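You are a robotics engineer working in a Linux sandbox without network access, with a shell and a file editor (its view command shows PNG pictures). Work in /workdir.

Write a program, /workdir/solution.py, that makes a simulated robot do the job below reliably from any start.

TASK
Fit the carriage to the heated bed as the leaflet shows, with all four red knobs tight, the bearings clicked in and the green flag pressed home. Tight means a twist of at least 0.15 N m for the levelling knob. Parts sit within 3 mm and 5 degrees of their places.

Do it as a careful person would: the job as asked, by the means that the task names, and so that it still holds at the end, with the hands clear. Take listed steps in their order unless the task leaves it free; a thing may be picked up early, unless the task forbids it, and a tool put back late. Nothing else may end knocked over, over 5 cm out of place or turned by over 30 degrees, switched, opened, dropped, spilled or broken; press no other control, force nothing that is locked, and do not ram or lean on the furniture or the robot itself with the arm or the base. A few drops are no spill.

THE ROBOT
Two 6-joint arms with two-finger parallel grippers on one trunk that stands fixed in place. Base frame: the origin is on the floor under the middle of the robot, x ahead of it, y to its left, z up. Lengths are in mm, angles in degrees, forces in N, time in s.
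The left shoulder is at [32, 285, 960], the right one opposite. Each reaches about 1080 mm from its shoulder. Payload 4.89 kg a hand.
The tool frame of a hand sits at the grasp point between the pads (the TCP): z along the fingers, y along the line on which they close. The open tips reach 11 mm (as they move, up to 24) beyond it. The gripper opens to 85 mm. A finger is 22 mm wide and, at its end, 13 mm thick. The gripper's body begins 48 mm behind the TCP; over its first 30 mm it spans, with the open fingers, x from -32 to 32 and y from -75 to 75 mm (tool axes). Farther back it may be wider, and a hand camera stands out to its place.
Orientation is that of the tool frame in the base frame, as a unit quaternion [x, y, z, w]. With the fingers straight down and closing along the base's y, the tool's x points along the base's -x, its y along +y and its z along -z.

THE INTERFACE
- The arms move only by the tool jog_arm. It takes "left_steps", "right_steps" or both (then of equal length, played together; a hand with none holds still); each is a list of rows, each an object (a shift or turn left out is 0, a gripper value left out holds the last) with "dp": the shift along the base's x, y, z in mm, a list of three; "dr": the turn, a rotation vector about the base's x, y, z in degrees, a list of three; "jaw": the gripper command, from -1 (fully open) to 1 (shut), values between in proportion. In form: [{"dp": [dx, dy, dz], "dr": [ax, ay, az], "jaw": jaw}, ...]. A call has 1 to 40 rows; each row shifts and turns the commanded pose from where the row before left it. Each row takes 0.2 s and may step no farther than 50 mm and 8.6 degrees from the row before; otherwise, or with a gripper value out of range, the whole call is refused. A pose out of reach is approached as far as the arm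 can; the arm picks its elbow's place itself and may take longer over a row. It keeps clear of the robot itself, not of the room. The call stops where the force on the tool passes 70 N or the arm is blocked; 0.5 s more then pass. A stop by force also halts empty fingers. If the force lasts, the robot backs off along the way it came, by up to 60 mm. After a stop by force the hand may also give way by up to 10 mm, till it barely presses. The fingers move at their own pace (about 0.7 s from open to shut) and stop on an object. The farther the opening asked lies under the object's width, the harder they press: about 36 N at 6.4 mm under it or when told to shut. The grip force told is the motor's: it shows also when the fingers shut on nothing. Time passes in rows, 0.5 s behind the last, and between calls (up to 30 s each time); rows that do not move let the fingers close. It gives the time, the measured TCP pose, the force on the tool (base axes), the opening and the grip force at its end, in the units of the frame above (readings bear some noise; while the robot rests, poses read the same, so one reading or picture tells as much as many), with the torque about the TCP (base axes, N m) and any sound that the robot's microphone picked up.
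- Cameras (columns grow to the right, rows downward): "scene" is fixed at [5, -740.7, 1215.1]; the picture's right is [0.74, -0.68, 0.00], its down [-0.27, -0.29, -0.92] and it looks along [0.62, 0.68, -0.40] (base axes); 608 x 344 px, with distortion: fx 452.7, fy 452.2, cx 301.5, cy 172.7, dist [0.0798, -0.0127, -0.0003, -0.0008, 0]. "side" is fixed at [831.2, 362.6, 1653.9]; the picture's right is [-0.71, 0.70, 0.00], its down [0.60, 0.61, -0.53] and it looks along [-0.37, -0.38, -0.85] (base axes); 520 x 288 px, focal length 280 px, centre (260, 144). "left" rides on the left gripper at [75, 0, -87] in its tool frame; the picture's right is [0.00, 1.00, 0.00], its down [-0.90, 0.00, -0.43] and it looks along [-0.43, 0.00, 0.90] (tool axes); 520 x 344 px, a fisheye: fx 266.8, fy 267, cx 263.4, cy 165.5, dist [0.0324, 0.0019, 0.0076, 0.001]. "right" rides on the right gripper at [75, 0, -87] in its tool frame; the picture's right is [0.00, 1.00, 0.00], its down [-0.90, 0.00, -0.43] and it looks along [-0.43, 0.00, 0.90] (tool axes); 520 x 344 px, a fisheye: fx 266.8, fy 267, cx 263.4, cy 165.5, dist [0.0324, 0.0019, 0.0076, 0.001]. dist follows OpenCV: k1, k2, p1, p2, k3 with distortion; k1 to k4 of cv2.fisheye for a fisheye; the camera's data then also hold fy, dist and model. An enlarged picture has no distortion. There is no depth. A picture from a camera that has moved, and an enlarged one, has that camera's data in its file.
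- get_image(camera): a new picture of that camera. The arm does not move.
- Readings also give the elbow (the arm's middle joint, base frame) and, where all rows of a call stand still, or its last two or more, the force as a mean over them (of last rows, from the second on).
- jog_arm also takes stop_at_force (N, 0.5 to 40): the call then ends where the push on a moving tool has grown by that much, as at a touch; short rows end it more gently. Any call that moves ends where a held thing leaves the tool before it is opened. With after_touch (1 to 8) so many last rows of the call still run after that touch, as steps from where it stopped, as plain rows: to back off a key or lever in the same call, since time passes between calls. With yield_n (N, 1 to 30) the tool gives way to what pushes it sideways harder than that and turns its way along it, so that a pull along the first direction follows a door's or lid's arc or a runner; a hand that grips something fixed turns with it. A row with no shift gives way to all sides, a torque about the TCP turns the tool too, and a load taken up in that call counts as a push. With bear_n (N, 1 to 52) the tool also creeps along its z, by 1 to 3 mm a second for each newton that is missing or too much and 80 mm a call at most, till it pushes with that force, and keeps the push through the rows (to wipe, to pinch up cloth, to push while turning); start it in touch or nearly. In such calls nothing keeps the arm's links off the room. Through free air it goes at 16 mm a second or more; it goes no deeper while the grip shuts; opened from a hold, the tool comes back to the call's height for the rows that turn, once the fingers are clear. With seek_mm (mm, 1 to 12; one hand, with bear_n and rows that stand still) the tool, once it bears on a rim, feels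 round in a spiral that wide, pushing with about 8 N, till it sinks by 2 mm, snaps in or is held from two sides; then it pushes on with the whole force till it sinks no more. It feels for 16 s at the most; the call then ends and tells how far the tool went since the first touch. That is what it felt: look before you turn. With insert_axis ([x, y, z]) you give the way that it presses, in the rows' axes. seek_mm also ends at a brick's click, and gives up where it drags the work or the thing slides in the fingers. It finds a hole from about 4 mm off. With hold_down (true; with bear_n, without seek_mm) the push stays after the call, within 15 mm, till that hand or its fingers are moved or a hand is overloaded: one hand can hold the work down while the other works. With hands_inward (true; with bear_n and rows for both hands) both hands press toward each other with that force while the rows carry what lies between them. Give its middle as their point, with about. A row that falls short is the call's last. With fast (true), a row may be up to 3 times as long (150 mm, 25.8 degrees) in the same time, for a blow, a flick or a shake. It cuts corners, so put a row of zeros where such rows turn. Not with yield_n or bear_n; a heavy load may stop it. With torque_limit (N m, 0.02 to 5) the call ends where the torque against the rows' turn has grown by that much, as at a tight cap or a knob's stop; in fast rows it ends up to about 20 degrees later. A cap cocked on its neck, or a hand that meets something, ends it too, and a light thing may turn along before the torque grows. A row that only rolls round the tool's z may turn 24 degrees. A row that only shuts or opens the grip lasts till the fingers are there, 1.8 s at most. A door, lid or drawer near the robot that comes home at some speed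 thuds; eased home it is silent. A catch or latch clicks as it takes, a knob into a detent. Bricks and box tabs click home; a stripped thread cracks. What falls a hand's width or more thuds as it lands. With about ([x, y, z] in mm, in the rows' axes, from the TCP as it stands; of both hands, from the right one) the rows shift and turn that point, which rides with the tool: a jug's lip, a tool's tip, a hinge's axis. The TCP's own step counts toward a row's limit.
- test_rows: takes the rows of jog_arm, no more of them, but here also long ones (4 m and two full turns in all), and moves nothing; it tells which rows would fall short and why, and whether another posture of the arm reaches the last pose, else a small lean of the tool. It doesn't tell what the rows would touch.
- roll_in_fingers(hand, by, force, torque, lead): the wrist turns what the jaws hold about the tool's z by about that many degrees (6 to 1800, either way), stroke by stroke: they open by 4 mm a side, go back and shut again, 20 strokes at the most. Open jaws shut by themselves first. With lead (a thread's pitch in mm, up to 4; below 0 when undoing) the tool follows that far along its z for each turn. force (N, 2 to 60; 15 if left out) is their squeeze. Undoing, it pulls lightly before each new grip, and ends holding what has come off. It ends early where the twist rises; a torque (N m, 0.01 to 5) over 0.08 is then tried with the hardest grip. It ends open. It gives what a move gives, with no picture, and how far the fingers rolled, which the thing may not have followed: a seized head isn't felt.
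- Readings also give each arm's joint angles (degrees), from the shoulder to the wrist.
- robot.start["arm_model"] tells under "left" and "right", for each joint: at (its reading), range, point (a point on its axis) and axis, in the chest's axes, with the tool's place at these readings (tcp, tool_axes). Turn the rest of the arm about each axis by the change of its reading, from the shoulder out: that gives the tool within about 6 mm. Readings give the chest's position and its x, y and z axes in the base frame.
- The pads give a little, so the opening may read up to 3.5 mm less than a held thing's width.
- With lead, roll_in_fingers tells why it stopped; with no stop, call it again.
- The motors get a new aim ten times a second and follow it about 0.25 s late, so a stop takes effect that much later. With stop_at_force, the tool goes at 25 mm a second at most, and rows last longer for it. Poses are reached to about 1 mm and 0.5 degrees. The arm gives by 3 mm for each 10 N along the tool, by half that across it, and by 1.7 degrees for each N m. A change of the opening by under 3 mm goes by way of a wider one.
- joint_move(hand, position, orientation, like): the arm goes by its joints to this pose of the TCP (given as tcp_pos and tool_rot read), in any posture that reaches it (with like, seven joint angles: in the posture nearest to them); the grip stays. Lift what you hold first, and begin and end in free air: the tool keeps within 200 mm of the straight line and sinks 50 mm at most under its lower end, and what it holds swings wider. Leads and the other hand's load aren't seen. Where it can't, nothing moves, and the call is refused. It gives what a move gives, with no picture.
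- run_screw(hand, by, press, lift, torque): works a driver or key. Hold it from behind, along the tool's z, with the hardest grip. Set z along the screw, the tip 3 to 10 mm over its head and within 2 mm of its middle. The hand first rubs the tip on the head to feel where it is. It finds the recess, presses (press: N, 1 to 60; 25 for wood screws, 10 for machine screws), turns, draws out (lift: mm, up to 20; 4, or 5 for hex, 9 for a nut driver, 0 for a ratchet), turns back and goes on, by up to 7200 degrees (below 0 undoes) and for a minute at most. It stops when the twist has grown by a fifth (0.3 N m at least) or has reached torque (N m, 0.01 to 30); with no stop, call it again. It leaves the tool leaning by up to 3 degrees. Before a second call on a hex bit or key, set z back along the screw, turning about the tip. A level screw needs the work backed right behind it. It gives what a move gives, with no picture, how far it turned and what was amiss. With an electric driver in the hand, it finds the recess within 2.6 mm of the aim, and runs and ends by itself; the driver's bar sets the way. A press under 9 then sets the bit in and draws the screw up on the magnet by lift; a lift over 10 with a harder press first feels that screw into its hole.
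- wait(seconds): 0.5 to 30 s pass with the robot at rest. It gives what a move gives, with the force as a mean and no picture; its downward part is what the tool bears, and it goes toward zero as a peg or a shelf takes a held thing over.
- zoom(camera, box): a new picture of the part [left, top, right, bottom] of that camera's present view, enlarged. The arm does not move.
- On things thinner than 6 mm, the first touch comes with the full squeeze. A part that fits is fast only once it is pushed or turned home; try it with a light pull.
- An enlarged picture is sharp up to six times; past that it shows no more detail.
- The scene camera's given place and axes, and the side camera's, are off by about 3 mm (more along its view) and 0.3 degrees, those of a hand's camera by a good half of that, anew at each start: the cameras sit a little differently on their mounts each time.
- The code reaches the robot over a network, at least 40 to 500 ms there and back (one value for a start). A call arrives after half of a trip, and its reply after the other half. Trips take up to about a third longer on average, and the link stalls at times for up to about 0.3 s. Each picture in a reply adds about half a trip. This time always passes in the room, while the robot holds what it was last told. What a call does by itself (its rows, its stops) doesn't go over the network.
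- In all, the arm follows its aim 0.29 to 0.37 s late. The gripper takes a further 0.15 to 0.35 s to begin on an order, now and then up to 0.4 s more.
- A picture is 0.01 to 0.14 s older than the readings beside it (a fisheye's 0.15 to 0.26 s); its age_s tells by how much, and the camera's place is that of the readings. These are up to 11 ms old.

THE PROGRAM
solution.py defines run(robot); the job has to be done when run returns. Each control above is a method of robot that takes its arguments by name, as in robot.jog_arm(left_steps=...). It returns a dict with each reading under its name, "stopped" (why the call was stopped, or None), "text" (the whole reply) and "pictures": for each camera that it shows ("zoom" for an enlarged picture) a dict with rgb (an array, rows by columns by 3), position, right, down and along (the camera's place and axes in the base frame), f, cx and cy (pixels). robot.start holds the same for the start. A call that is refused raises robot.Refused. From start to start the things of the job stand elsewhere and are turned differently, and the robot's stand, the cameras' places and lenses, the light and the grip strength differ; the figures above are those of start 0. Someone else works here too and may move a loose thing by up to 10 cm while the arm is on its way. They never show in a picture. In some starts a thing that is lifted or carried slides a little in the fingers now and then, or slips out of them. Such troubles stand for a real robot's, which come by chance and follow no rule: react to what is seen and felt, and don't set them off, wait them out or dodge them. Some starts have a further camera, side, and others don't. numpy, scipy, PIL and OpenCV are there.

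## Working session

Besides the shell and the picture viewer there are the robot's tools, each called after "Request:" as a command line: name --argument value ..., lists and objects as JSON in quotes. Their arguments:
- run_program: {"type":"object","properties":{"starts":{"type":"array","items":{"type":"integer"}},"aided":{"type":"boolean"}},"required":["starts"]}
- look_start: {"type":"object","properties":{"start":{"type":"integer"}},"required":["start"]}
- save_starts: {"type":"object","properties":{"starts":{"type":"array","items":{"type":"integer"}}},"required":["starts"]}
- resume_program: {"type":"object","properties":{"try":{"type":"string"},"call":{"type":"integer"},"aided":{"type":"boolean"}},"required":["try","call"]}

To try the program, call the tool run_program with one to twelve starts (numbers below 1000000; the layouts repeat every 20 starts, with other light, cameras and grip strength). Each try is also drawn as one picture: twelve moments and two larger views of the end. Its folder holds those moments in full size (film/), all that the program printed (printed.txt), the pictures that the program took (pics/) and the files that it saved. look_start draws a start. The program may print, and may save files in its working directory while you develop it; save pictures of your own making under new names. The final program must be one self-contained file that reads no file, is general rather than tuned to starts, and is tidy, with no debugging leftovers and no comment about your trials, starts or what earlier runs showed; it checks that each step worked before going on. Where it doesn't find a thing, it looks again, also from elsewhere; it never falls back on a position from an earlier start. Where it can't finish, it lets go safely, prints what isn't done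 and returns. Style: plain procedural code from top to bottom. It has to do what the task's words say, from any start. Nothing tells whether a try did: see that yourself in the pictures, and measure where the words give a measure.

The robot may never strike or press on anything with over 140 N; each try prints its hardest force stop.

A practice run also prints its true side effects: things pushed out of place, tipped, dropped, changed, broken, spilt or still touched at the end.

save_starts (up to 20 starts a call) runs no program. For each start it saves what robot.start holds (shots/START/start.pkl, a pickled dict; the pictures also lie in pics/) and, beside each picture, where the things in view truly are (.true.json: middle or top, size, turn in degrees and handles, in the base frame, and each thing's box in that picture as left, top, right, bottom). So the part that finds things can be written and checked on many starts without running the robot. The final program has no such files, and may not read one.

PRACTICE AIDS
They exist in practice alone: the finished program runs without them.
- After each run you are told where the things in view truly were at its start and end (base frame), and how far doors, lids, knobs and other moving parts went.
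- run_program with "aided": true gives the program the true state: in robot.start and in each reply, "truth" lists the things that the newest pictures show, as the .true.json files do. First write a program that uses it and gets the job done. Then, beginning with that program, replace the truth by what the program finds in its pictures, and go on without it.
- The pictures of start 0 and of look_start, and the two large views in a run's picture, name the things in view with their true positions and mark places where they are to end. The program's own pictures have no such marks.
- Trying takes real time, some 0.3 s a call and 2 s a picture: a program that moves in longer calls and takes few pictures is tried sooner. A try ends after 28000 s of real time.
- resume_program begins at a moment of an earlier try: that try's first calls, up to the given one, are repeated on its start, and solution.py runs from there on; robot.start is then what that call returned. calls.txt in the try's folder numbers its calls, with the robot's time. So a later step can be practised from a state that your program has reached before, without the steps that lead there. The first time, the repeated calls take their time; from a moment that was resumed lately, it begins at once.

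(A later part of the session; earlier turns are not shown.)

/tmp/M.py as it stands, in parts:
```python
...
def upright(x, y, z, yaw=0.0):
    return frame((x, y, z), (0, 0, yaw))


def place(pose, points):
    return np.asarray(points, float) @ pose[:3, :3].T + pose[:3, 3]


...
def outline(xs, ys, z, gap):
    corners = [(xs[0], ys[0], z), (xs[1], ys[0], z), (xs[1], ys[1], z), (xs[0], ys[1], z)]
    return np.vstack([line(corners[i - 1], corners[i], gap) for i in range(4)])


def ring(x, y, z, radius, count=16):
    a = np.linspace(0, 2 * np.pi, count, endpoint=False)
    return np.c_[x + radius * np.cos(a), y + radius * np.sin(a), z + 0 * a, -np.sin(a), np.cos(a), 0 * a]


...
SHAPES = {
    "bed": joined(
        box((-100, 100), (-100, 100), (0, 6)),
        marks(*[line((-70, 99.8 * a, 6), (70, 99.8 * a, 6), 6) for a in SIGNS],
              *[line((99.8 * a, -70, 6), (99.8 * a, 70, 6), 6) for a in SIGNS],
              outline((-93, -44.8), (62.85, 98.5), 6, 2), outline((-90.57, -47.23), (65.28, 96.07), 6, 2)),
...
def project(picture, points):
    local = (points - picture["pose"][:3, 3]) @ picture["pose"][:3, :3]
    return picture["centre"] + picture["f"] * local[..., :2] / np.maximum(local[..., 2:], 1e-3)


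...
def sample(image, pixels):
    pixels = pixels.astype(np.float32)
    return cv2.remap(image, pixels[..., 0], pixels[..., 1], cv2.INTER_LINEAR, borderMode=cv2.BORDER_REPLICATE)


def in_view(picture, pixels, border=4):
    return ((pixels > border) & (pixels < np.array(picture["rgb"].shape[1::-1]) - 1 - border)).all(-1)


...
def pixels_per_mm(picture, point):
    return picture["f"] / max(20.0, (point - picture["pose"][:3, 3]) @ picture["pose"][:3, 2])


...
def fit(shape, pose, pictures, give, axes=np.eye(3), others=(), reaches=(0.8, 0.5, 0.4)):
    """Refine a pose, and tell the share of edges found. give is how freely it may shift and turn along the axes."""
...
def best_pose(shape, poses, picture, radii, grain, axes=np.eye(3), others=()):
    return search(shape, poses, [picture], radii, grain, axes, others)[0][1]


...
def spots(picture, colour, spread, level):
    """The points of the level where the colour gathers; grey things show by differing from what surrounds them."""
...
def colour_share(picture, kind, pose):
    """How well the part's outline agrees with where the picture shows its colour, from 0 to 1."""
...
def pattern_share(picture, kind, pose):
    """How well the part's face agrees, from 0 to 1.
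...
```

View /tmp/a.png

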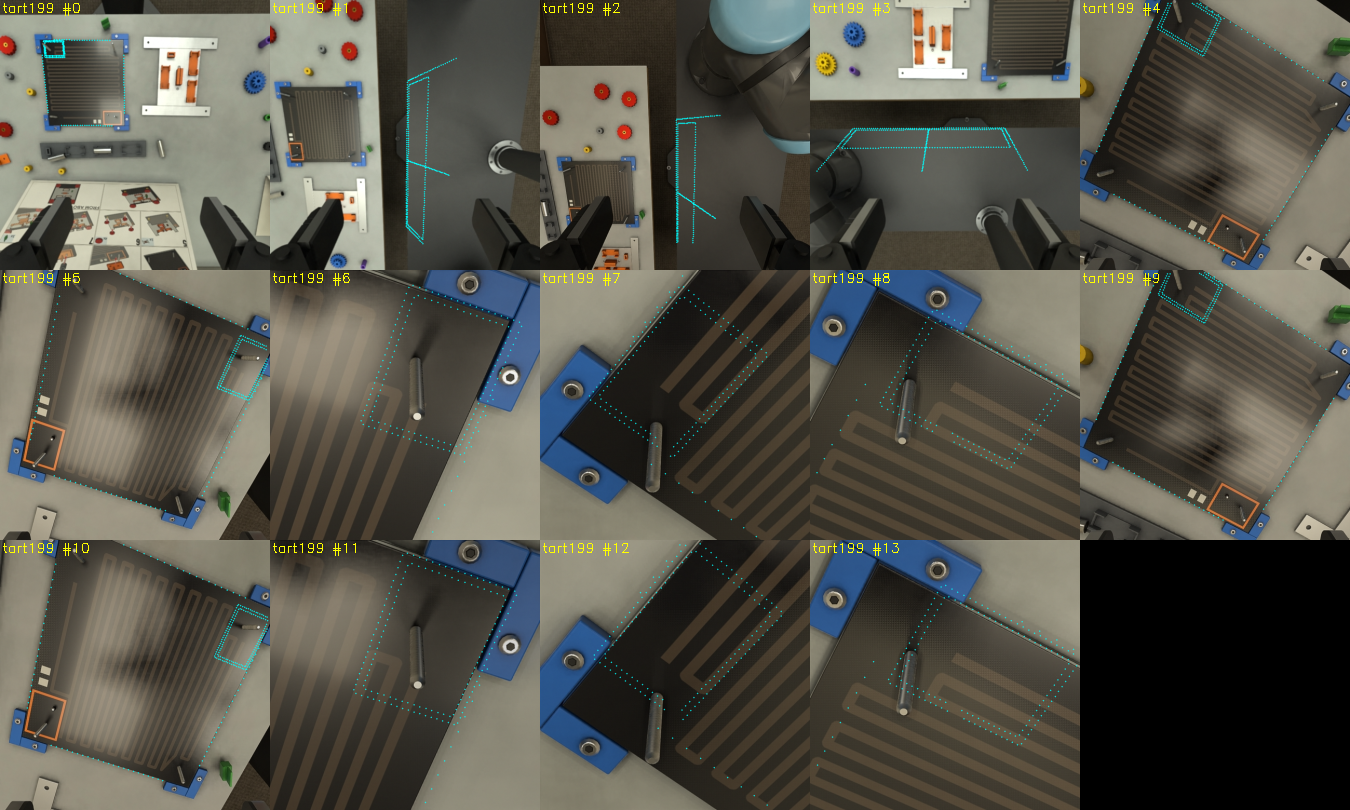

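```bash
cd /workdir; awk '$1>=175 && $1<=320' runs/032_start187/log.txt | cut -c1-200 | sed 's/(.kn.*(.fl., [0-9.]*),//' ; cat > /tmp/b1.py <<'E'
import sys,glob,re,time,cv2; sys.path[:0]=['/tmp','/workdir/dev']
import M,dbg,show,numpy as np,pickle
from numpy.linalg import inv,norm
np.set_printoptions(precision=2,suppress=True,linewidth=200)
rows=[]
for d in sorted(glob.glob('/workdir/runs/0[23][0-9]_start*/rec.pkl')):
    run=d.split('/')[-2]
    if run[:3] not in('024','028','030','031','032'): continue
    pic,rec=show.pic(run,0)
    beds=[(T,s) for k,T,s in rec['fits'] if k=='bed']
    if not beds: print(run,'none'); continue
    bed,share=beds[-1]
    r,g,b=cv2.split(pic['tone']); warm=r-b
    out=[]
    for k in range(4):
        P=bed@M.upright(0,0,0,90*k)
        on,inner,outer=(M.sample(warm,M.project(pic,M.place(P,M.outline((-91.8+e,-46-e),(64+e,97.3-e),6,2)[None,:,:3])))[0] for e in(0,5,-5))
        out.append(np.median(on-inner))
    rows.append((max(out),run,np.array(out),share))
for r in sorted(rows,key=lambda r:r[0])[:14]: print(r[1],r[2],'%.2f'%r[3])
print(max(np.sort(r[2])[-2] for r in rows))
E
python3 /tmp/b1.py
```

```text
176   push gap -0.1 xy [0.3,-0.2] F [0.05, -0.2, 0.24] clicks 0
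183     seen_on_seat #27 share 0.97 col 0.87
183   seated strain relief [0.3,0.1,-0.0]
183 TRY strain relief ok
196   locate short spacer #29 sc 0.26 False [283.2,-217.4,748.1][-69.4,69.2,69.4] top 756.1 cpu 4
196 TRY short spacer FAILED
204   stock #30 cpu 1 [('ca', 0.66),  ('sh', 0.25), ('be', 0.47), ('be', 0.4), ('be', 0.39)
218   locate short spacer #32 sc 0.25 False [620.9,53.4,748.1][-69.6,69.1,69.6] top 756.1 cpu 1
218 TRY short spacer FAILED
225   stock #33 cpu 3 [('ca', 0.66),  ('sh', 0.23), ('be', 0.47), ('be', 0.39), ('be', 0.
237   locate short spacer #35 sc 0.23 False [658.5,271.5,748.1][-25.0,87.5,25.0] top 756.1 cpu 1
237 TRY short spacer FAILED
245   stock #36 cpu 3 [('ca', 0.66),  ('sh', 0.25), ('be', 0.4), ('be', 0.37), ('be', 0.36
254   locate short spacer #38 sc 0.25 False [635.5,181.3,748.1][0.7,90.0,-0.7] top 756.1 cpu 1
254 TRY short spacer FAILED
259   stock #39 cpu 4 [('ca', 0.66),  ('sh', 0.23), ('be', 0.37), ('be', 0.35), ('be', 0.2
270   locate short spacer #41 sc 0.23 False [587.3,256.7,748.1][-11.7,89.4,11.7] top 756.1 cpu 1
270 TRY short spacer FAILED
275   stock #42 cpu 3 [('ca', 0.66),  ('sh', 0.23), ('be', 0.43), ('be', 0.31), ('be', 0.
285   locate short spacer #44 sc 0.23 False [533.1,320.9,748.1][-35.2,84.9,35.2] top 756.1 cpu 1
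285 TRY short spacer FAILED
290   stock #45 cpu 3 [('ca', 0.66),  ('sh', 0.22), ('be', 0.43), ('be', 0.34), ('be', 0.
304   locate short spacer #47 sc 0.22 True [478.3,-227.6,747.1][-0.0,-0.0,0.0] top 754.1 cpu 1
304   plan right cost 3.5 w 16 open 27 lean 0 at [478.3,-227.6,766.6] cpu 0
311     pick_up #48 share 0.87 col 1.00
314     pick_up #49 share 0.84 col 1.00Traceback (most recent call last):
  File "/tmp/b1.py", line 18, in <module>
    out.append(np.median(on-inner))
                         ~~^~~~~~
ValueError: operands could not be broadcast together with shapes (80,) (60,) 
```

```bash
cd /workdir; sed -i 's/out.append(np.median(on-inner))/out.append(np.median(on)-np.median(inner))/' /tmp/b1.py; python3 /tmp/b1.py; cat > /tmp/s1.py <<'E'
import sys,glob,re,time,cv2; sys.path[:0]=['/tmp','/workdir/dev']
import M,dbg,show,numpy as np,pickle
from numpy.linalg import inv,norm
np.set_printoptions(precision=2,suppress=True,linewidth=200)
run='032_start187'; ims=[]; P=M.upright(478.3,-227.6,747.1)
for n in list(range(15,22))+[45,46,47]:
    pic,rec=show.pic(run,n); px=M.project(pic,P[:3,3])
    if not M.in_view(pic,px,10): continue
    s=M.pixels_per_mm(pic,P[:3,3]); h=int(22*s); x,y=px.astype(int)
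    im=cv2.getRectSubPix(pic['rgb'],(2*h,2*h),(float(x),float(y)))[...,::-1].astype(np.uint8); ims.append(cv2.resize(im,(260,260),interpolation=cv2.INTER_CUBIC))
    p=M.best_pose(M.SHAPES['short spacer'],[P],pic,(4,4,0),.5); p,sh=M.fit(M.SHAPES['short spacer'],p,[pic],M.ON_BENCH)
    pts=np.array([M.ring(0,0,7,r)[:,:3] for r in(1,5.4)]); hole,face=M.sample(pic['tone'],M.project(pic,M.place(p,pts))).mean(2)
    sp=M.spots(pic,'grey',5,748); 
    print(n,'px/mm %.1f'%s,'edge %.2f'%sh,'col %.2f'%M.colour_share(pic,'short spacer',p),'pat %.2f'%M.pattern_share(pic,'short spacer',p),'contrast %.2f std %.3f'%(face.mean()-hole.mean(),face.std()),'spot %.1f'%norm(sp[:,:2]-P[:2,3],axis=1).min())
cv2.imwrite('/tmp/a.png',np.hstack(ims))
E
python3 /tmp/s1.py
```

```text
031_start161 [-0.14  0.01  0.   -0.01] 0.62
024_start126 [ 0.08 -0.03  0.   -0.  ] 0.68
032_start176 [ 0.09 -0.01  0.01 -0.  ] 0.54
032_start174 [ 0.   -0.    0.09 -0.  ] 0.44
030_start158 [-0.01 -0.    0.1  -0.01] 0.38
031_start179 [ 0.02 -0.01  0.13  0.  ] 0.55
030_start168 [ 0.15 -0.01  0.   -0.  ] 0.56
031_start188 [ 0.16 -0.    0.   -0.  ] 0.79
028_start141 [ 0.16 -0.    0.   -0.  ] 0.64
031_start186 [ 0.17 -0.02 -0.    0.  ] 0.81
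030_start153 [ 0.18 -0.    0.01 -0.  ] 0.69
028_start143 [ 0.19  0.    0.01 -0.  ] 0.89
030_start156 [ 0.19 -0.01 -0.    0.  ] 0.98
032_start208 [ 0.19 -0.   -0.    0.  ] 0.67
0.024093658
19 px/mm 1.3 edge 0.57 col 1.00 pat 1.00 contrast 0.54 std 0.013 spot 2.4
46 px/mm 6.1 edge 0.66 col 1.00 pat 1.00 contrast 1.08 std 0.004 spot 1.3
47 px/mm 6.3 edge 0.82 col 1.00 pat 1.00 contrast 0.78 std 0.027 spot 2.6
```

View /tmp/a.png

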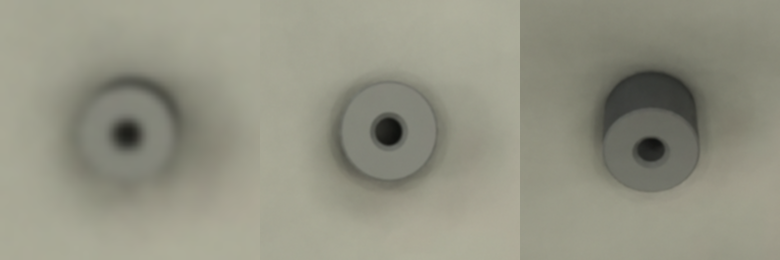

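```bash
cd /workdir; wc -l dev/p*.py; cat dev/p5_move.py
```

```text
  199 dev/p1_geom.py
  166 dev/p2_fit.py
  229 dev/p3_robot.py
  197 dev/p4_find.py
  314 dev/p5_move.py
  222 dev/p6_grasp.py
  315 dev/p7_fit.py
 1642 total


# ---------------------------------------------------------------- moving among the things

COUNTS = {"carriage": 1, "knob": 4, "strain relief": 1, "long spacer": 3, "flag": 1, "short spacer": 1, "bearing": 3}


def known(kind):
    return [thing for thing in things if thing["kind"] == kind]


def likely(kind):
    """The most likely loose parts of this kind, as many as are still to be fitted."""
    ranked = sorted((part for part in parts if part["kind"] == kind), key=lambda part: -part["score"])
    return ranked[:COUNTS[kind] - len(known(kind))]


def shapes_of(chosen, but=None):
    return [(SHAPES[thing["kind"]], thing["pose"]) for thing in chosen if thing is not but]


def obstacles(but=None):
    return shapes_of(sum(map(likely, COUNTS), things), but)


@functools.cache
def hand_balls(width):
    """Balls (x, y, z, radius) in the tool frame that stand for the hand at this opening."""
    tip = tip_length(width)
    balls = [(x, a * (width / 2 + y), tip - back, 0) for a in SIGNS
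             for back, half, thick in ((0, 11, 13), (9, 11, 13), (18, 11, 15), (27, 13, 20), (36, 13, 25), (48, 19, 30))
             for x in np.linspace(-half, half, 7) for y in np.linspace(0, thick, 4)]
    balls += [(x, y, z, 8) for x in (-32, 0, 32) for y in np.linspace(-67, 67, 7) for z in (-56, -75)]
    return np.array(balls + [(0, 0, z, 50) for z in (-120, -160, -200)] + [(75, 0, -100, 35), (0, 0, -242, 70)])


def clearance(hand, pose, width, others, load=None):
    """How near the hand, its wrist and its load come to the others, up to 25 mm. A gap over a top counts fourfold."""
    balls = hand_balls(round(width))
    points = [place(pose, balls[:, :3]), wrist_joints(hand, pose)[1]]
    if load:
        points.append(place(pose @ load["held"], SHAPES[load["kind"]]["edges"][::3, :3]))
    points = np.vstack(points)
    radii = np.r_[balls[:, 3], 65, 65, np.zeros(len(points) - len(balls) - 2)]
    least = 25.0
    for shape, other in others:
        local = (points - other[:3, 3]) @ other[:3, :3]
        near = np.maximum(shape["bounds"][0] - local, local - shape["bounds"][1]).max(1) - radii < least
        if near.any():
            planes = shape["solids"].transpose(1, 0, 2)
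            weights = np.where(planes[..., :3] @ other[2, :3] > 0.95, 4, 1)[..., None]
            gaps = (planes[..., :3] @ local[near].T - planes[..., 3:] - radii[near]) * weights
            least = min(least, gaps.max(0).min())
    return least


def travel(robot, hand, goal, load=None):
    """Go up, across and down to the goal, as low as the things allow. Returns why the move was stopped, if it was."""
    start = aim[hand] = tool(hand)
    others = obstacles() + [(SHAPES["bench"], shifted(bench["pose"], (0, 0, 25))) for bench in known("bench")]
    best = (math.inf, [])
    for rise, detour in itertools.product((0, 15, 30, 50, 80, 120, 170, 230, 290, 360), (0, 150)):
        height = min(start[2, 3], goal[2, 3]) + rise
        way = [shifted(pose, (0, 0, max(0, height - pose[2, 3]))) for pose in (start, goal)]
        if detour:
            path = poses_between(hand, *way, 20)
            halfway = path[len(path) // 2]
            way.insert(1, shifted(halfway, (detour * np.sign(550 - halfway[0, 3]), 0, 0)))
        poses = [pose for a, b in zip(way, way[1:]) for pose in poses_between(hand, a, b, 20)]
        gaps = [clearance(hand, shifted(pose, (0, 0, -5)), opening(hand), others, load) for pose in poses]
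        beyond = sum(max(0, -5 - reach_left(hand, pose)) for pose in poses)
        best = min(best, (sum(max(0, 12 - gap) for gap in gaps) + 0.1 * beyond, way), key=first)
        if best[0] == 0:
            break
    return move(robot, hand, *best[1], goal)


def rest_pose(hand):
    return pointing((330, 620 if hand == "left" else -620, 1090), 0)


def use(robot, hand):
    """Take the other hand out of this one's way."""
    for other in HANDS:
        if other != hand and norm(aim[other][:3, 3] - rest_pose(other)[:3, 3]) > 20:
            travel(robot, other, rest_pose(other))


def usable(hand, pose):
    return reach_left(hand, pose) > 0 and clearance(hand, shifted(pose, (0, 0, -15)), 85, obstacles()) > 20


def look_from(robot, hand, pose, point, half):
    """Take a picture of the point from this pose, with the fingers open. None if the hand doesn't get there."""
    use(robot, hand)
    if travel(robot, hand, pose):
        return None
    if opening(hand) < 80:
        set_opening(robot, hand, 85)
    return take_picture(robot, hand, point, half)


def look_down(robot, hands, point, height, half, yaws=(0, 90, -90, 180), slants=(0,)):
    """Take pictures of the point at these slants from above. The hands lean as little as their reach allows."""
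    tips = [upright(0, 0, 0, way)[:3, 0] * size for size in range(8, 49, 8) for way in range(0, 360, 45)]
    for tip, hand, yaw in itertools.product([np.zeros(3)] + tips, hands, yaws):
        across, distance = upright(0, 0, 0, yaw)[:3, 1], height / math.cos(math.radians(min(30, norm(tip))))
        poses = [viewing(point, distance, yaw, tip + (12 - slant / 2) * across, 13.5 - slant / 2) for slant in slants]
        if all(usable(hand, pose) for pose in poses):
            pictures = [look_from(robot, hand, pose, point, half) for pose in poses]
            return pictures if None not in pictures else []
    return []


# ---------------------------------------------------------------- the survey

BENCH_GUESS = 740.0


def bed_yaws():
    return [heading(known("bed")[0]["pose"][:3, 1]) + turn for turn in (0, 90, -90, 180)]


def hands_for(point):
    return HANDS if point[1] > -100 else HANDS[::-1]


def bed_in(picture):
    """The bed's pose, from two opposite blue corner blocks and the orange outline; None if it isn't there."""
    eye, poses = picture["pose"][:3, 3], []
    for a, b in itertools.combinations(spots(picture, "blue", 10, BENCH_GUESS), 2):
        ratio = 287 / norm(a - b)
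        if 0.85 < ratio < 1.15:
            middle = eye + ratio * ((a + b) / 2 - eye) - (0, 0, 6)
            orange = cv2.blur(colour_mask(picture, "orange").astype(np.float32), (9, 9))
            marked = outline((-92, -46), (64, 97), 6, 2)[None, :, :3]
            pose = max((upright(*middle, heading(b - a) + 45 + 90 * k) for k in range(4)),
                       key=lambda pose: sample(orange, project(picture, place(pose, marked))).mean())
            poses += [pose @ upright(0, 0, 0, turn) for turn in (-1.5, 0, 1.5)]
    if poses:
        pose = best_pose(SHAPES["bed"], poses, picture, (9, 9, 18), 1.5, picture["pose"][:3, :3])
        pose, share = fit(SHAPES["bed"], pose, [picture], (5, 5, 10, 0.01, 0.01, 3), reaches=(1.0, 0.6, 0.4))
        if share > 0.6:
            return pose
    return None


def find_bed(robot):
    for x, y in ((500, 50), (500, -150), (550, 300), (350, 0), (700, 0)):
        point = np.array([x, y, BENCH_GUESS])
        for bed in map(bed_in, look_down(robot, hands_for(point), point, 500, 330)):
            if bed is not None:
                things.extend({"kind": kind, "pose": bed} for kind in ("bench", "next workplace", "bed"))
                return True
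    return False


def find_fixture(picture, kind, x):
    """The pose of the leaflet or the bearing rest, if the picture shows it near this x of the bed."""
    bed, shape = known("bed")[0]["pose"], SHAPES[kind]
    at, radii = ((x, 260, 0), (200, 90, 0)) if kind == "leaflet" else ((x - 50, 180, 0), (200, 70, 0))
    poses = [bed @ upright(*at, yaw) for yaw in np.arange(-21, 22, 1.5)]
    pose = best_pose(shape, poses, picture, radii, 4, bed[:3, :3])
    poses = [pose @ upright(0, 0, 0, yaw) for yaw in (-1, -0.5, 0, 0.5, 1)]
    pose = best_pose(shape, poses, picture, (12, 5, 0), 1.3, bed[:3, :3])
    pose, share = fit(shape, pose, [picture], ON_BENCH, reaches=(0.6, 0.4))
    return pose if share > 0.5 else None


def find_fixtures(robot, missing):
    """The leaflet and the bearing rest stand behind the bed; the hands have to keep clear of them."""
    for x in (0, -200, 200):
        point = place(known("bed")[0]["pose"], (x, 230, 0))
        pictures = look_down(robot, hands_for(point), point, 520, 340, bed_yaws()) if missing else []
        for picture, kind in itertools.product(pictures, missing):
            pose = find_fixture(picture, kind, x)
            if pose is not None:
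                things[:] = [thing for thing in things if thing["kind"] != kind] + [{"kind": kind, "pose": pose}]
                missing.remove(kind)


def measure_rest(pictures, point):
    """The bearing rest is loose: if it stands near the point, measure it anew."""
    shape = SHAPES["rest"]
    for rest in known("rest"):
        if (abs(place(inv(rest["pose"]), point)[:2]) < (170, 50)).all():
            turned = [frame(point, (0, 0, yaw)) @ shifted(rest["pose"], -point) for yaw in np.arange(-10, 10.1, 0.5)]
            starts = [search(shape, [rest["pose"]], pictures, (3, 3, 0), 0.5)[0][1],
                      search(shape, turned, pictures, (10, 10, 0), 0.8)[0][1]]
            (near, near_share), (far, far_share) = (fit(shape, start, pictures, (1, 1, 0.01, 0.01, 0.01, 0.2))
                                                    for start in starts)
            if max(near_share, far_share - 0.15) > 0.35:
                rest["pose"] = near if near_share > far_share - 0.15 else far


def calibrate(robot, hand):
    """Look at the bed from several sides, to learn where it is for this hand and how the camera sits on its mount."""
    bed = known("bed")[0]["pose"]
    middle, corner = place(bed, (0, 0, 6)), place(bed, (-69, 80, 6))
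    yaw = azimuth(hand, middle)
    across = upright(0, 0, 0, yaw)[:3, 1]
    pictures = []
    for point, distance, turn, tip, above_axis, half in ((middle, 300, 0, -10, 15, 125), (middle, 300, 80, 0, 15, 125),
                                                         (corner, 190, 80, 0, 0, 42), (corner, 190, -80, 0, 0, 42),
                                                         (corner, 190, 0, 0, 0, 42), (corner, 210, 0, 25, 5, 42)):
        pose = viewing(point, distance, yaw + turn, -tip * across, above_axis)
        picture = usable(hand, pose) and look_from(robot, hand, pose, point, half)
        if picture:
            pictures.append(picture)
    if len(pictures) < 3:
        return None
    remove_bias(hand, pictures)
    bed, share = fit_camera(hand, bed, pictures)
    return bed if share > 0.8 else None


def ground_under(picture, point):
    """Where a part that shows at this point rests: on the fitted carriage if that is behind it, else on the bench."""
    pixel, level = project(picture, point), known("bench")[0]["pose"][2, 3]
    for carriage in known("carriage"):
        if hidden(on_level(picture, [pixel], level), picture["pose"][:3, 3], SHAPES["carriage"], carriage["pose"])[0]:
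            level = carriage["pose"][2, 3] + 4
    return np.r_[on_level(picture, pixel, level + 8)[:2], level]


def is_fitted(picture, kind, pose):
    """Whether what the picture shows at this pose is a part of this kind that is already in its place."""
    beyond = on_level(picture, [project(picture, middle_of(kind, pose))], BENCH_GUESS - 20)
    return any(hidden(beyond, picture["pose"][:3, 3], SHAPES[kind], thing["pose"])[0] for thing in known(kind))


def note_part(picture, kind, point):
    """Match a part of this kind near the point, and note it unless a better match is known there."""
    ground, reach = ground_under(picture, point), 20 if kind in ("bearing", "carriage") else 8
    score, pose = max(resting_matches(picture, kind, ground, reach, max(1.5, radius_of(kind) / 35)), key=first)
    telltale = LOOKS[kind][0] in ("red", "yellow", "green")
    if score < (0.02 if telltale else 0.12) or is_fitted(picture, kind, pose):
        return
    share, pose = agreement([picture], kind, pose, ON_BENCH)
    middle = middle_of(kind, pose)
    score = max(score * share / max(0.01, likeness(picture, kind, pose)), 0.15 * telltale)
    score *= 0.4 ** sum(miss == kind and norm(at - middle[:2]) < 12 for miss, at in misses)
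    if kind == "bearing" and abs(place(inv(known("bed")[0]["pose"]), middle)[:2]).max() < 100:
        score *= 0.5
    rivals = [part for part in parts
              if part["kind"] == kind and norm(middle_of(kind, part["pose"]) - middle) < max(14, 0.6 * radius_of(kind))]
    if score > max([0.05] + [part["score"] for part in rivals]):
        forget(*rivals)
        parts.append({"kind": kind, "pose": pose, "score": score})


def take_stock(picture):
    """Replace what is known of the loose parts in this picture by what it shows."""
    bed, eye = known("bed")[0]["pose"], picture["pose"][:3, 3]
    forget(*[part for part in parts
             if in_view(picture, project(picture, edge_points(part["kind"], part["pose"])), 20).all()])
    for kind in (kind for kind in COUNTS if len(known(kind)) < COUNTS[kind]):
        colour, _, spread, _ = LOOKS[kind]
        points = spots(picture, colour, spread, bed[2, 3] + 8)
        points = points[(abs(place(inv(bed), points)[:, :2] - (-40, 170)) < (440, 350)).all(1)]
        for shape, pose in [picture["hand"]] + shapes_of(known("leaflet") + known(kind)):
            points = points[~hidden(points, eye, shape, pose)]
        for point in points:
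            note_part(picture, kind, point)


def forget(*gone):
    parts[:] = [part for part in parts if not any(part is other for other in gone)]


def look_at(robot, point, height=400):
    for picture in look_down(robot, hands_for(point), point, height, 0.44 * height, bed_yaws()):
        take_stock(picture)


def bench_points(shift=0):
    return [place(known("bed")[0]["pose"], (x + shift, y + shift, 0))
            for x, y in ((-270, -30), (-270, 220), (0, 220), (0, -30), (270, -30), (270, 220))]


def look_for(robot, kind, near):
    """Look the bench over, beginning near the point, till a part of this kind is known."""
    for shift, height in ((0, 400), (50, 330), (-50, 360)):
        for point in sorted(bench_points(shift), key=lambda point: norm(point - near)):
            if any(part["score"] > (0.1 if shift else 0.14) for part in likely(kind)):
                return
            look_at(robot, point, height)


def locate(part, pictures):
    """Measure a part in a picture from aside and one from above. False if it isn't there."""
    kind, matches = part["kind"], []
    ground = ground_under(pictures[0], middle_of(kind, part["pose"]))
    grain = max(1.0, radius_of(kind) / 50)
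    restings = [pose for score, pose in resting_matches(pictures[0], kind, ground, 16, grain) if score > 0.03]
    for steep in (False, True):
        if all(share < 0.65 for share, _ in matches):
            matches += [flat_or_raised(pictures, kind, resting, steep) for resting in restings]
    share, pose = max(matches, key=first, default=(0, None))
    if share < 0.3 or any(is_fitted(picture, kind, pose) for picture in pictures):
        return False
    part["pose"] = pose
    return True


def free_spot(part):
    """The nearest point of the bench with room all round for the part and the fingers."""
    bed, room = known("bed")[0]["pose"], radius_of(part["kind"]) + 32
    points = [place(bed, (x, y, 0)) for x in range(-320, 301, 20) for y in range(-70, 171, 20)]
    for point in sorted(points, key=lambda point: norm(point - part["pose"][:3, 3])):
        probes = point + np.vstack([ring(0, 0, 2, radius, 24)[:, :3] for radius in np.arange(0, room, 8.0)])
        if not any(hidden(probes, point + (0, 0, 2000), *other).any() for other in obstacles(part)):
            return point
    return np.r_[middle_of(part["kind"], part["pose"])[:2], bed[2, 3]]
```

```bash
cd /workdir; cat dev/p4_find.py; cat /tmp/b1.py
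```

```text
# ---------------------------------------------------------------- finding things in a picture

HUES = {"red": (-12, 13), "orange": (14, 33), "yellow": (34, 62), "green": (80, 140), "blue": (195, 235)}
STANDING, LYING, ON_EDGE, UPSIDE_DOWN = (frame(turn=turn) for turn in ((0, 0, 0), (0, 90, 0), (90, 0, 0), (180, 0, 0)))

ROUND = ("knob", "long spacer", "short spacer", "bearing")
ON_BENCH = (2, 2, 0.01, 0.01, 0.01, 5)

# colour, how much of the part shows it, the spread of its spot, and the ways it rests with their turning periods
LOOKS = {
    "carriage": ("orange", 0.1, 30, [(STANDING, 360)]),
    "knob": ("red", 0.8, 10, [(STANDING, 360 / 14), (LYING, 360), (UPSIDE_DOWN, 360 / 14)]),
    "strain relief": ("orange", 0.8, 9, [(STANDING, 360)]),
    "long spacer": ("yellow", 0.7, 5, [(STANDING, 1), (LYING, 180)]),
    "flag": ("green", 0.8, 6, [(STANDING, 180), (LYING, 360), (ON_EDGE, 360)]),
    "short spacer": ("grey", 0.9, 5, [(STANDING, 1), (LYING, 180)]),
    "bearing": ("grey", 0.9, 6, [(LYING, 180)]),
}


def colour_mask(picture, colour):
    if colour not in picture["maps"]:
        smooth = cv2.GaussianBlur(picture["rgb"], (0, 0), 1)
        hue, strength, brightness = cv2.split(cv2.cvtColor(smooth, cv2.COLOR_RGB2HSV))
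        vivid = (strength > 0.3) & (brightness > 10) if colour == "green" else (strength > 0.45) & (brightness > 35)
        low, high = HUES.get(colour, (0, 0))
        picture["maps"][colour] = ~vivid if colour == "grey" else vivid & ((hue - low) % 360 < high - low)
    return picture["maps"][colour]


def spots(picture, colour, spread, level):
    """The points of the level where the colour gathers; grey things show by differing from what surrounds them."""
    scale = picture["f"] / (picture["pose"][2, 3] - level)
    mask = colour_mask(picture, colour)
    if colour == "grey":
        grey = picture["rgb"].mean(2).astype(np.uint8)
        around = cv2.medianBlur(grey, min(255, 2 * int(20 * scale) + 1)) + 10.0
        colourless = cv2.erode(mask.astype(np.uint8), np.ones((2 * int(5 * scale) + 1,) * 2)) > 0
        mask = colourless & (abs(np.log((grey + 10.0) / around)) > 0.18)
    shrink = spread * scale / 3
    small = cv2.resize(mask.astype(np.float32), None, fx=1 / shrink, fy=1 / shrink, interpolation=cv2.INTER_AREA)
    heat = cv2.GaussianBlur(small, (0, 0), 3)
    peaks = (heat >= cv2.dilate(heat, np.ones((13, 13)))) & (heat > (0.3 if spread < 20 else 0.15))
    middles = cv2.connectedComponentsWithStats(peaks.astype(np.uint8))[3][1:]
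    return on_level(picture, (middles + 0.5) * shrink - 0.5, level)


def edge_points(kind, pose):
    return place(pose, SHAPES[kind]["edges"][:, :3])


def colour_share(picture, kind, pose):
    """How well the part's outline agrees with where the picture shows its colour, from 0 to 1."""
    colour, share = LOOKS[kind][:2]
    pixels = project(picture, edge_points(kind, pose))
    low, high = pixels.min(0), pixels.max(0)
    steps = np.linspace(-0.15, 1.15, 32)
    pixels = low + (high - low) * np.stack(np.meshgrid(steps, steps), -1).reshape(-1, 2)
    pixels = pixels[in_view(picture, pixels)]
    eye, beyond = picture["pose"][:3, 3], on_level(picture, pixels, pose[2, 3] - 50)
    free = ~hidden(beyond, eye, *picture["hand"])
    inside = hidden(beyond, eye, SHAPES[kind], pose)[free]
    coloured = colour_mask(picture, colour)[tuple(pixels[free, ::-1].astype(int).T)]
    spilt = 0 if colour == "grey" else (coloured & ~inside).sum()
    return min(1.0, (coloured & inside).sum() / max(1, inside.sum() + spilt) / share)


def middle_of(kind, pose):
    return place(pose, SHAPES[kind]["bounds"].mean(0))


def radius_of(kind):
    return norm(SHAPES[kind]["edges"][:, :3] - middle_of(kind, STANDING), axis=1).max()


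def at_rest(kind, way, point, yaw=0.0):
    """The pose of the part when it rests this way on the point."""
    foot = edge_points(kind, way)[:, 2].min()
    return upright(*point, yaw) @ shifted(way, -np.r_[middle_of(kind, way)[:2], foot])


def bearing_tones(picture, pose, along, across):
    """The brightness on a grid over the bearing and its surroundings, as the camera faces it."""
    facing = pose @ upright(0, 0, 0, heading(place(inv(pose), picture["pose"][:3, 3])))
    points = [[(math.sqrt(max(0, 7.5 ** 2 - y * y)), y, z) for y in across] for z in along]
    return sample(picture["tone"], project(picture, place(facing, points))).mean(2)


def stripe_share(picture, pose):
    """A bearing shows even stripes along its axis that stop at both ends; the brightest outshines its surroundings."""
    along, across = np.linspace(-15, 15, 7), np.linspace(-6.75, 6.75, 13)
    body, ends = bearing_tones(picture, pose, along, across), bearing_tones(picture, pose, (-27, -20, 20, 27), across)
    uneven, beside = body.std(0).mean(), bearing_tones(picture, pose, along, (-11, 11)).mean(0).max()
    stripes = (abs(np.diff(body.mean(0))).sum() - 3 * uneven) / 0.5
    stop = min((ends[0] - ends[1]).std(), (ends[2] - ends[3]).std()) / (uneven + 0.05)
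    shine = 0.7 + (body.mean(0).max() - beside) / 0.3
    return float(np.clip((stripes, stop, shine), (0, 0.1, 0.4), 1).prod())


def pattern_share(picture, kind, pose):
    """How well the part's face agrees, from 0 to 1.

    A short spacer shows a plain ring round its hole, a knob a brass nut on top only.
    """
    towards = place(inv(pose), picture["pose"][:3, 3])
    if kind == "bearing":
        return stripe_share(picture, pose)
    if kind == "knob" and abs(towards[2]) > 0.25 * norm(towards):
        points = np.array([ring(0, 0, math.copysign(5.5, towards[2]), radius)[:, :3] for radius in (2, 3, 4, 5)])
        red, green, blue = sample(picture["rgb"], project(picture, place(pose, points))).T
        brass = ((green - blue) > 0.33 * red + 3).mean() > 0.08
        return 1.0 if brass == (towards[2] > 0) else 0.5
    if kind == "short spacer" and abs(towards[2]) > 0.7 * norm(towards):
        points = np.array([ring(0, 0, math.copysign(7, towards[2]), radius)[:, :3] for radius in (1, 5.4)])
        hole, face = sample(picture["tone"], project(picture, place(pose, points))).mean(2)
        return float(np.clip((face.mean() - hole.mean()) / 0.4, 0, 1) * np.clip(1.5 - face.std() / 0.08, 0, 1))
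    return 0.5 if kind == "short spacer" else 1.0


def likeness(picture, kind, pose):
    return colour_share(picture, kind, pose) * pattern_share(picture, kind, pose)


def agreement(pictures, kind, pose, give):
    """Fit the part to the pictures. Returns how well it agrees with them, from 0 to 1, and its pose."""
    pose, share = fit(SHAPES[kind], pose, pictures, give, reaches=(1.2, 0.7, 0.4))
    if len(pictures) > 1:
        stiff = (0.3, 0.3, 0.01, 0.01, 0.01, 0.01)
        share = np.mean([fit(SHAPES[kind], pose, [picture], stiff, reaches=(0.6, 0.4))[1] for picture in pictures])
    shown = in_view(pictures[0], project(pictures[0], edge_points(kind, pose))).mean()
    return share * shown * np.mean([likeness(picture, kind, pose) for picture in pictures]), pose


def resting_matches(picture, kind, point, reach, grain):
    """For each way that the part may rest near the point, its best match as a (score, pose) pair."""
    for way, period in LOOKS[kind][3]:
        radius = norm(edge_points(kind, at_rest(kind, way, point))[:, :2] - point[:2], axis=1).max()
        count = math.ceil(period / math.degrees(2 * grain / radius))
        poses = [at_rest(kind, way, point, period * k / count) for k in range(count)]
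        matches = search(SHAPES[kind], poses, [picture], (reach, reach, 0), grain)[:4]
        yield max(((score * likeness(picture, kind, pose), pose) for score, pose in matches), key=first)


def top_of(kind, pose):
    return edge_points(kind, pose)[:, 2].max()


def sticks_in(kind, pose, depth=1.5):
    """Whether the part would stick so deep in the bench, the bed or the bearing rest at this pose."""
    points = edge_points(kind, pose)
    for thing in things:
        if thing["kind"] in ("bench", "bed", "rest"):
            planes = SHAPES[thing["kind"]]["solids"]
            gaps = (planes[..., :3] @ place(inv(thing["pose"]), points).T - planes[..., 3:]).max(1).min(0)
            if (gaps < -depth).mean() > 0.02:
                return True
    return False


def tilted(kind, pose, ray, lifts, turns):
    """The pose lifted along the ray and turned about the part's middle, in all ways that keep it out of things."""
    middle = middle_of(kind, pose)
    poses = [frame(middle + ray * lift / ray[2], turn) @ shifted(pose, -middle) for lift in lifts for turn in turns]
    return [pose for pose in poses if not sticks_in(kind, pose, 3.5)] or [pose]


def raised_match(pictures, kind, resting, steep):
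    """The best match of a part that may lie or lean on something; resting is how it looks in the first picture."""
    shape, free, step = SHAPES[kind], (2, 2, 3, 5, 5, 5), min(11.0, 300 / radius_of(kind))
    ray = pictures[0]["pose"][:3, 3] - middle_of(kind, resting)
    axes = [resting[:3, k] for k in range(2 if kind in ROUND else 3) if abs(resting[2, k]) < 0.5]
    axes = [axis - ray * (axis @ ray) / (ray @ ray) for axis in axes]
    turns = slight = np.array([np.zeros(3)] + [step * k * axis for axis in axes for k in (-2, -1, 1, 2)])
    if steep:
        grid = itertools.product(np.arange(-3, 4) * 1.3 * step, repeat=len(axes))
        turns = [np.dot(tilts, axes) for tilts in grid if norm(tilts) < 4.2 * step]
    poses = tilted(kind, resting, ray, (0, 3, 6, 9, 13, 18, 23, 28, 33), turns)
    starts = search(shape, poses, pictures, (7, 7, 0) if steep else (3, 3, 0), 1.4 if steep else 1.0)[:4]
    if steep:
        nudges = np.array(list(itertools.product([0], [0], *[(-1, 0, 1)] * 4))) * (0, 0, 2.5, 0.6 * step, 0.6 * step, 9)
        groups = [[nudged(pose, nudge, pose[:3, :3]) for nudge in nudges] for _, pose in starts]
        starts = [search(shape, poses, pictures, (3, 3, 0), 1.0)[0] for poses in groups]
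    rough = max((agreement(pictures, kind, pose, free) for _, pose in starts), key=first)
    starts = search(shape, tilted(kind, rough[1], ray, range(-4, 7, 2), 0.4 * slight), pictures, (3, 3, 0), 0.6)[:6]
    return max(rough, *(agreement(pictures, kind, pose, free) for _, pose in starts), key=first)


def flat_or_raised(pictures, kind, resting, steep):
    """A part is taken to rest flat unless it matches clearly better when raised. Returns a (share, pose) pair."""
    raised = raised_match(pictures, kind, resting, steep)
    level = np.r_[(raised[1] - resting)[:3, 3], turn_between(resting, raised[1])] * (1, 1, 0, 0, 0, 1)
    flats = [agreement(pictures, kind, nudged(resting, step, np.eye(3)), ON_BENCH) for step in (0 * level, level)]
    flat = max(((share * (0.6 if sticks_in(kind, pose) else 1), pose) for share, pose in flats), key=first)
    higher = top_of(kind, raised[1]) - top_of(kind, resting) > 2.5
    return raised if higher and raised[0] > max(0.4, flat[0] + 0.14) else flat
import sys,glob,re,time,cv2; sys.path[:0]=['/tmp','/workdir/dev']
import M,dbg,show,numpy as np,pickle
from numpy.linalg import inv,norm
np.set_printoptions(precision=2,suppress=True,linewidth=200)
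rows=[]
for d in sorted(glob.glob('/workdir/runs/0[23][0-9]_start*/rec.pkl')):
    run=d.split('/')[-2]
    if run[:3] not in('024','028','030','031','032'): continue
    pic,rec=show.pic(run,0)
    beds=[(T,s) for k,T,s in rec['fits'] if k=='bed']
    if not beds: print(run,'none'); continue
    bed,share=beds[-1]
    r,g,b=cv2.split(pic['tone']); warm=r-b
    out=[]
    for k in range(4):
        P=bed@M.upright(0,0,0,90*k)
        on,inner,outer=(M.sample(warm,M.project(pic,M.place(P,M.outline((-91.8+e,-46-e),(64+e,97.3-e),6,2)[None,:,:3])))[0] for e in(0,5,-5))
        out.append(np.median(on)-np.median(inner))
    rows.append((max(out),run,np.array(out),share))
for r in sorted(rows,key=lambda r:r[0])[:14]: print(r[1],r[2],'%.2f'%r[3])
print(max(np.sort(r[2])[-2] for r in rows))
```

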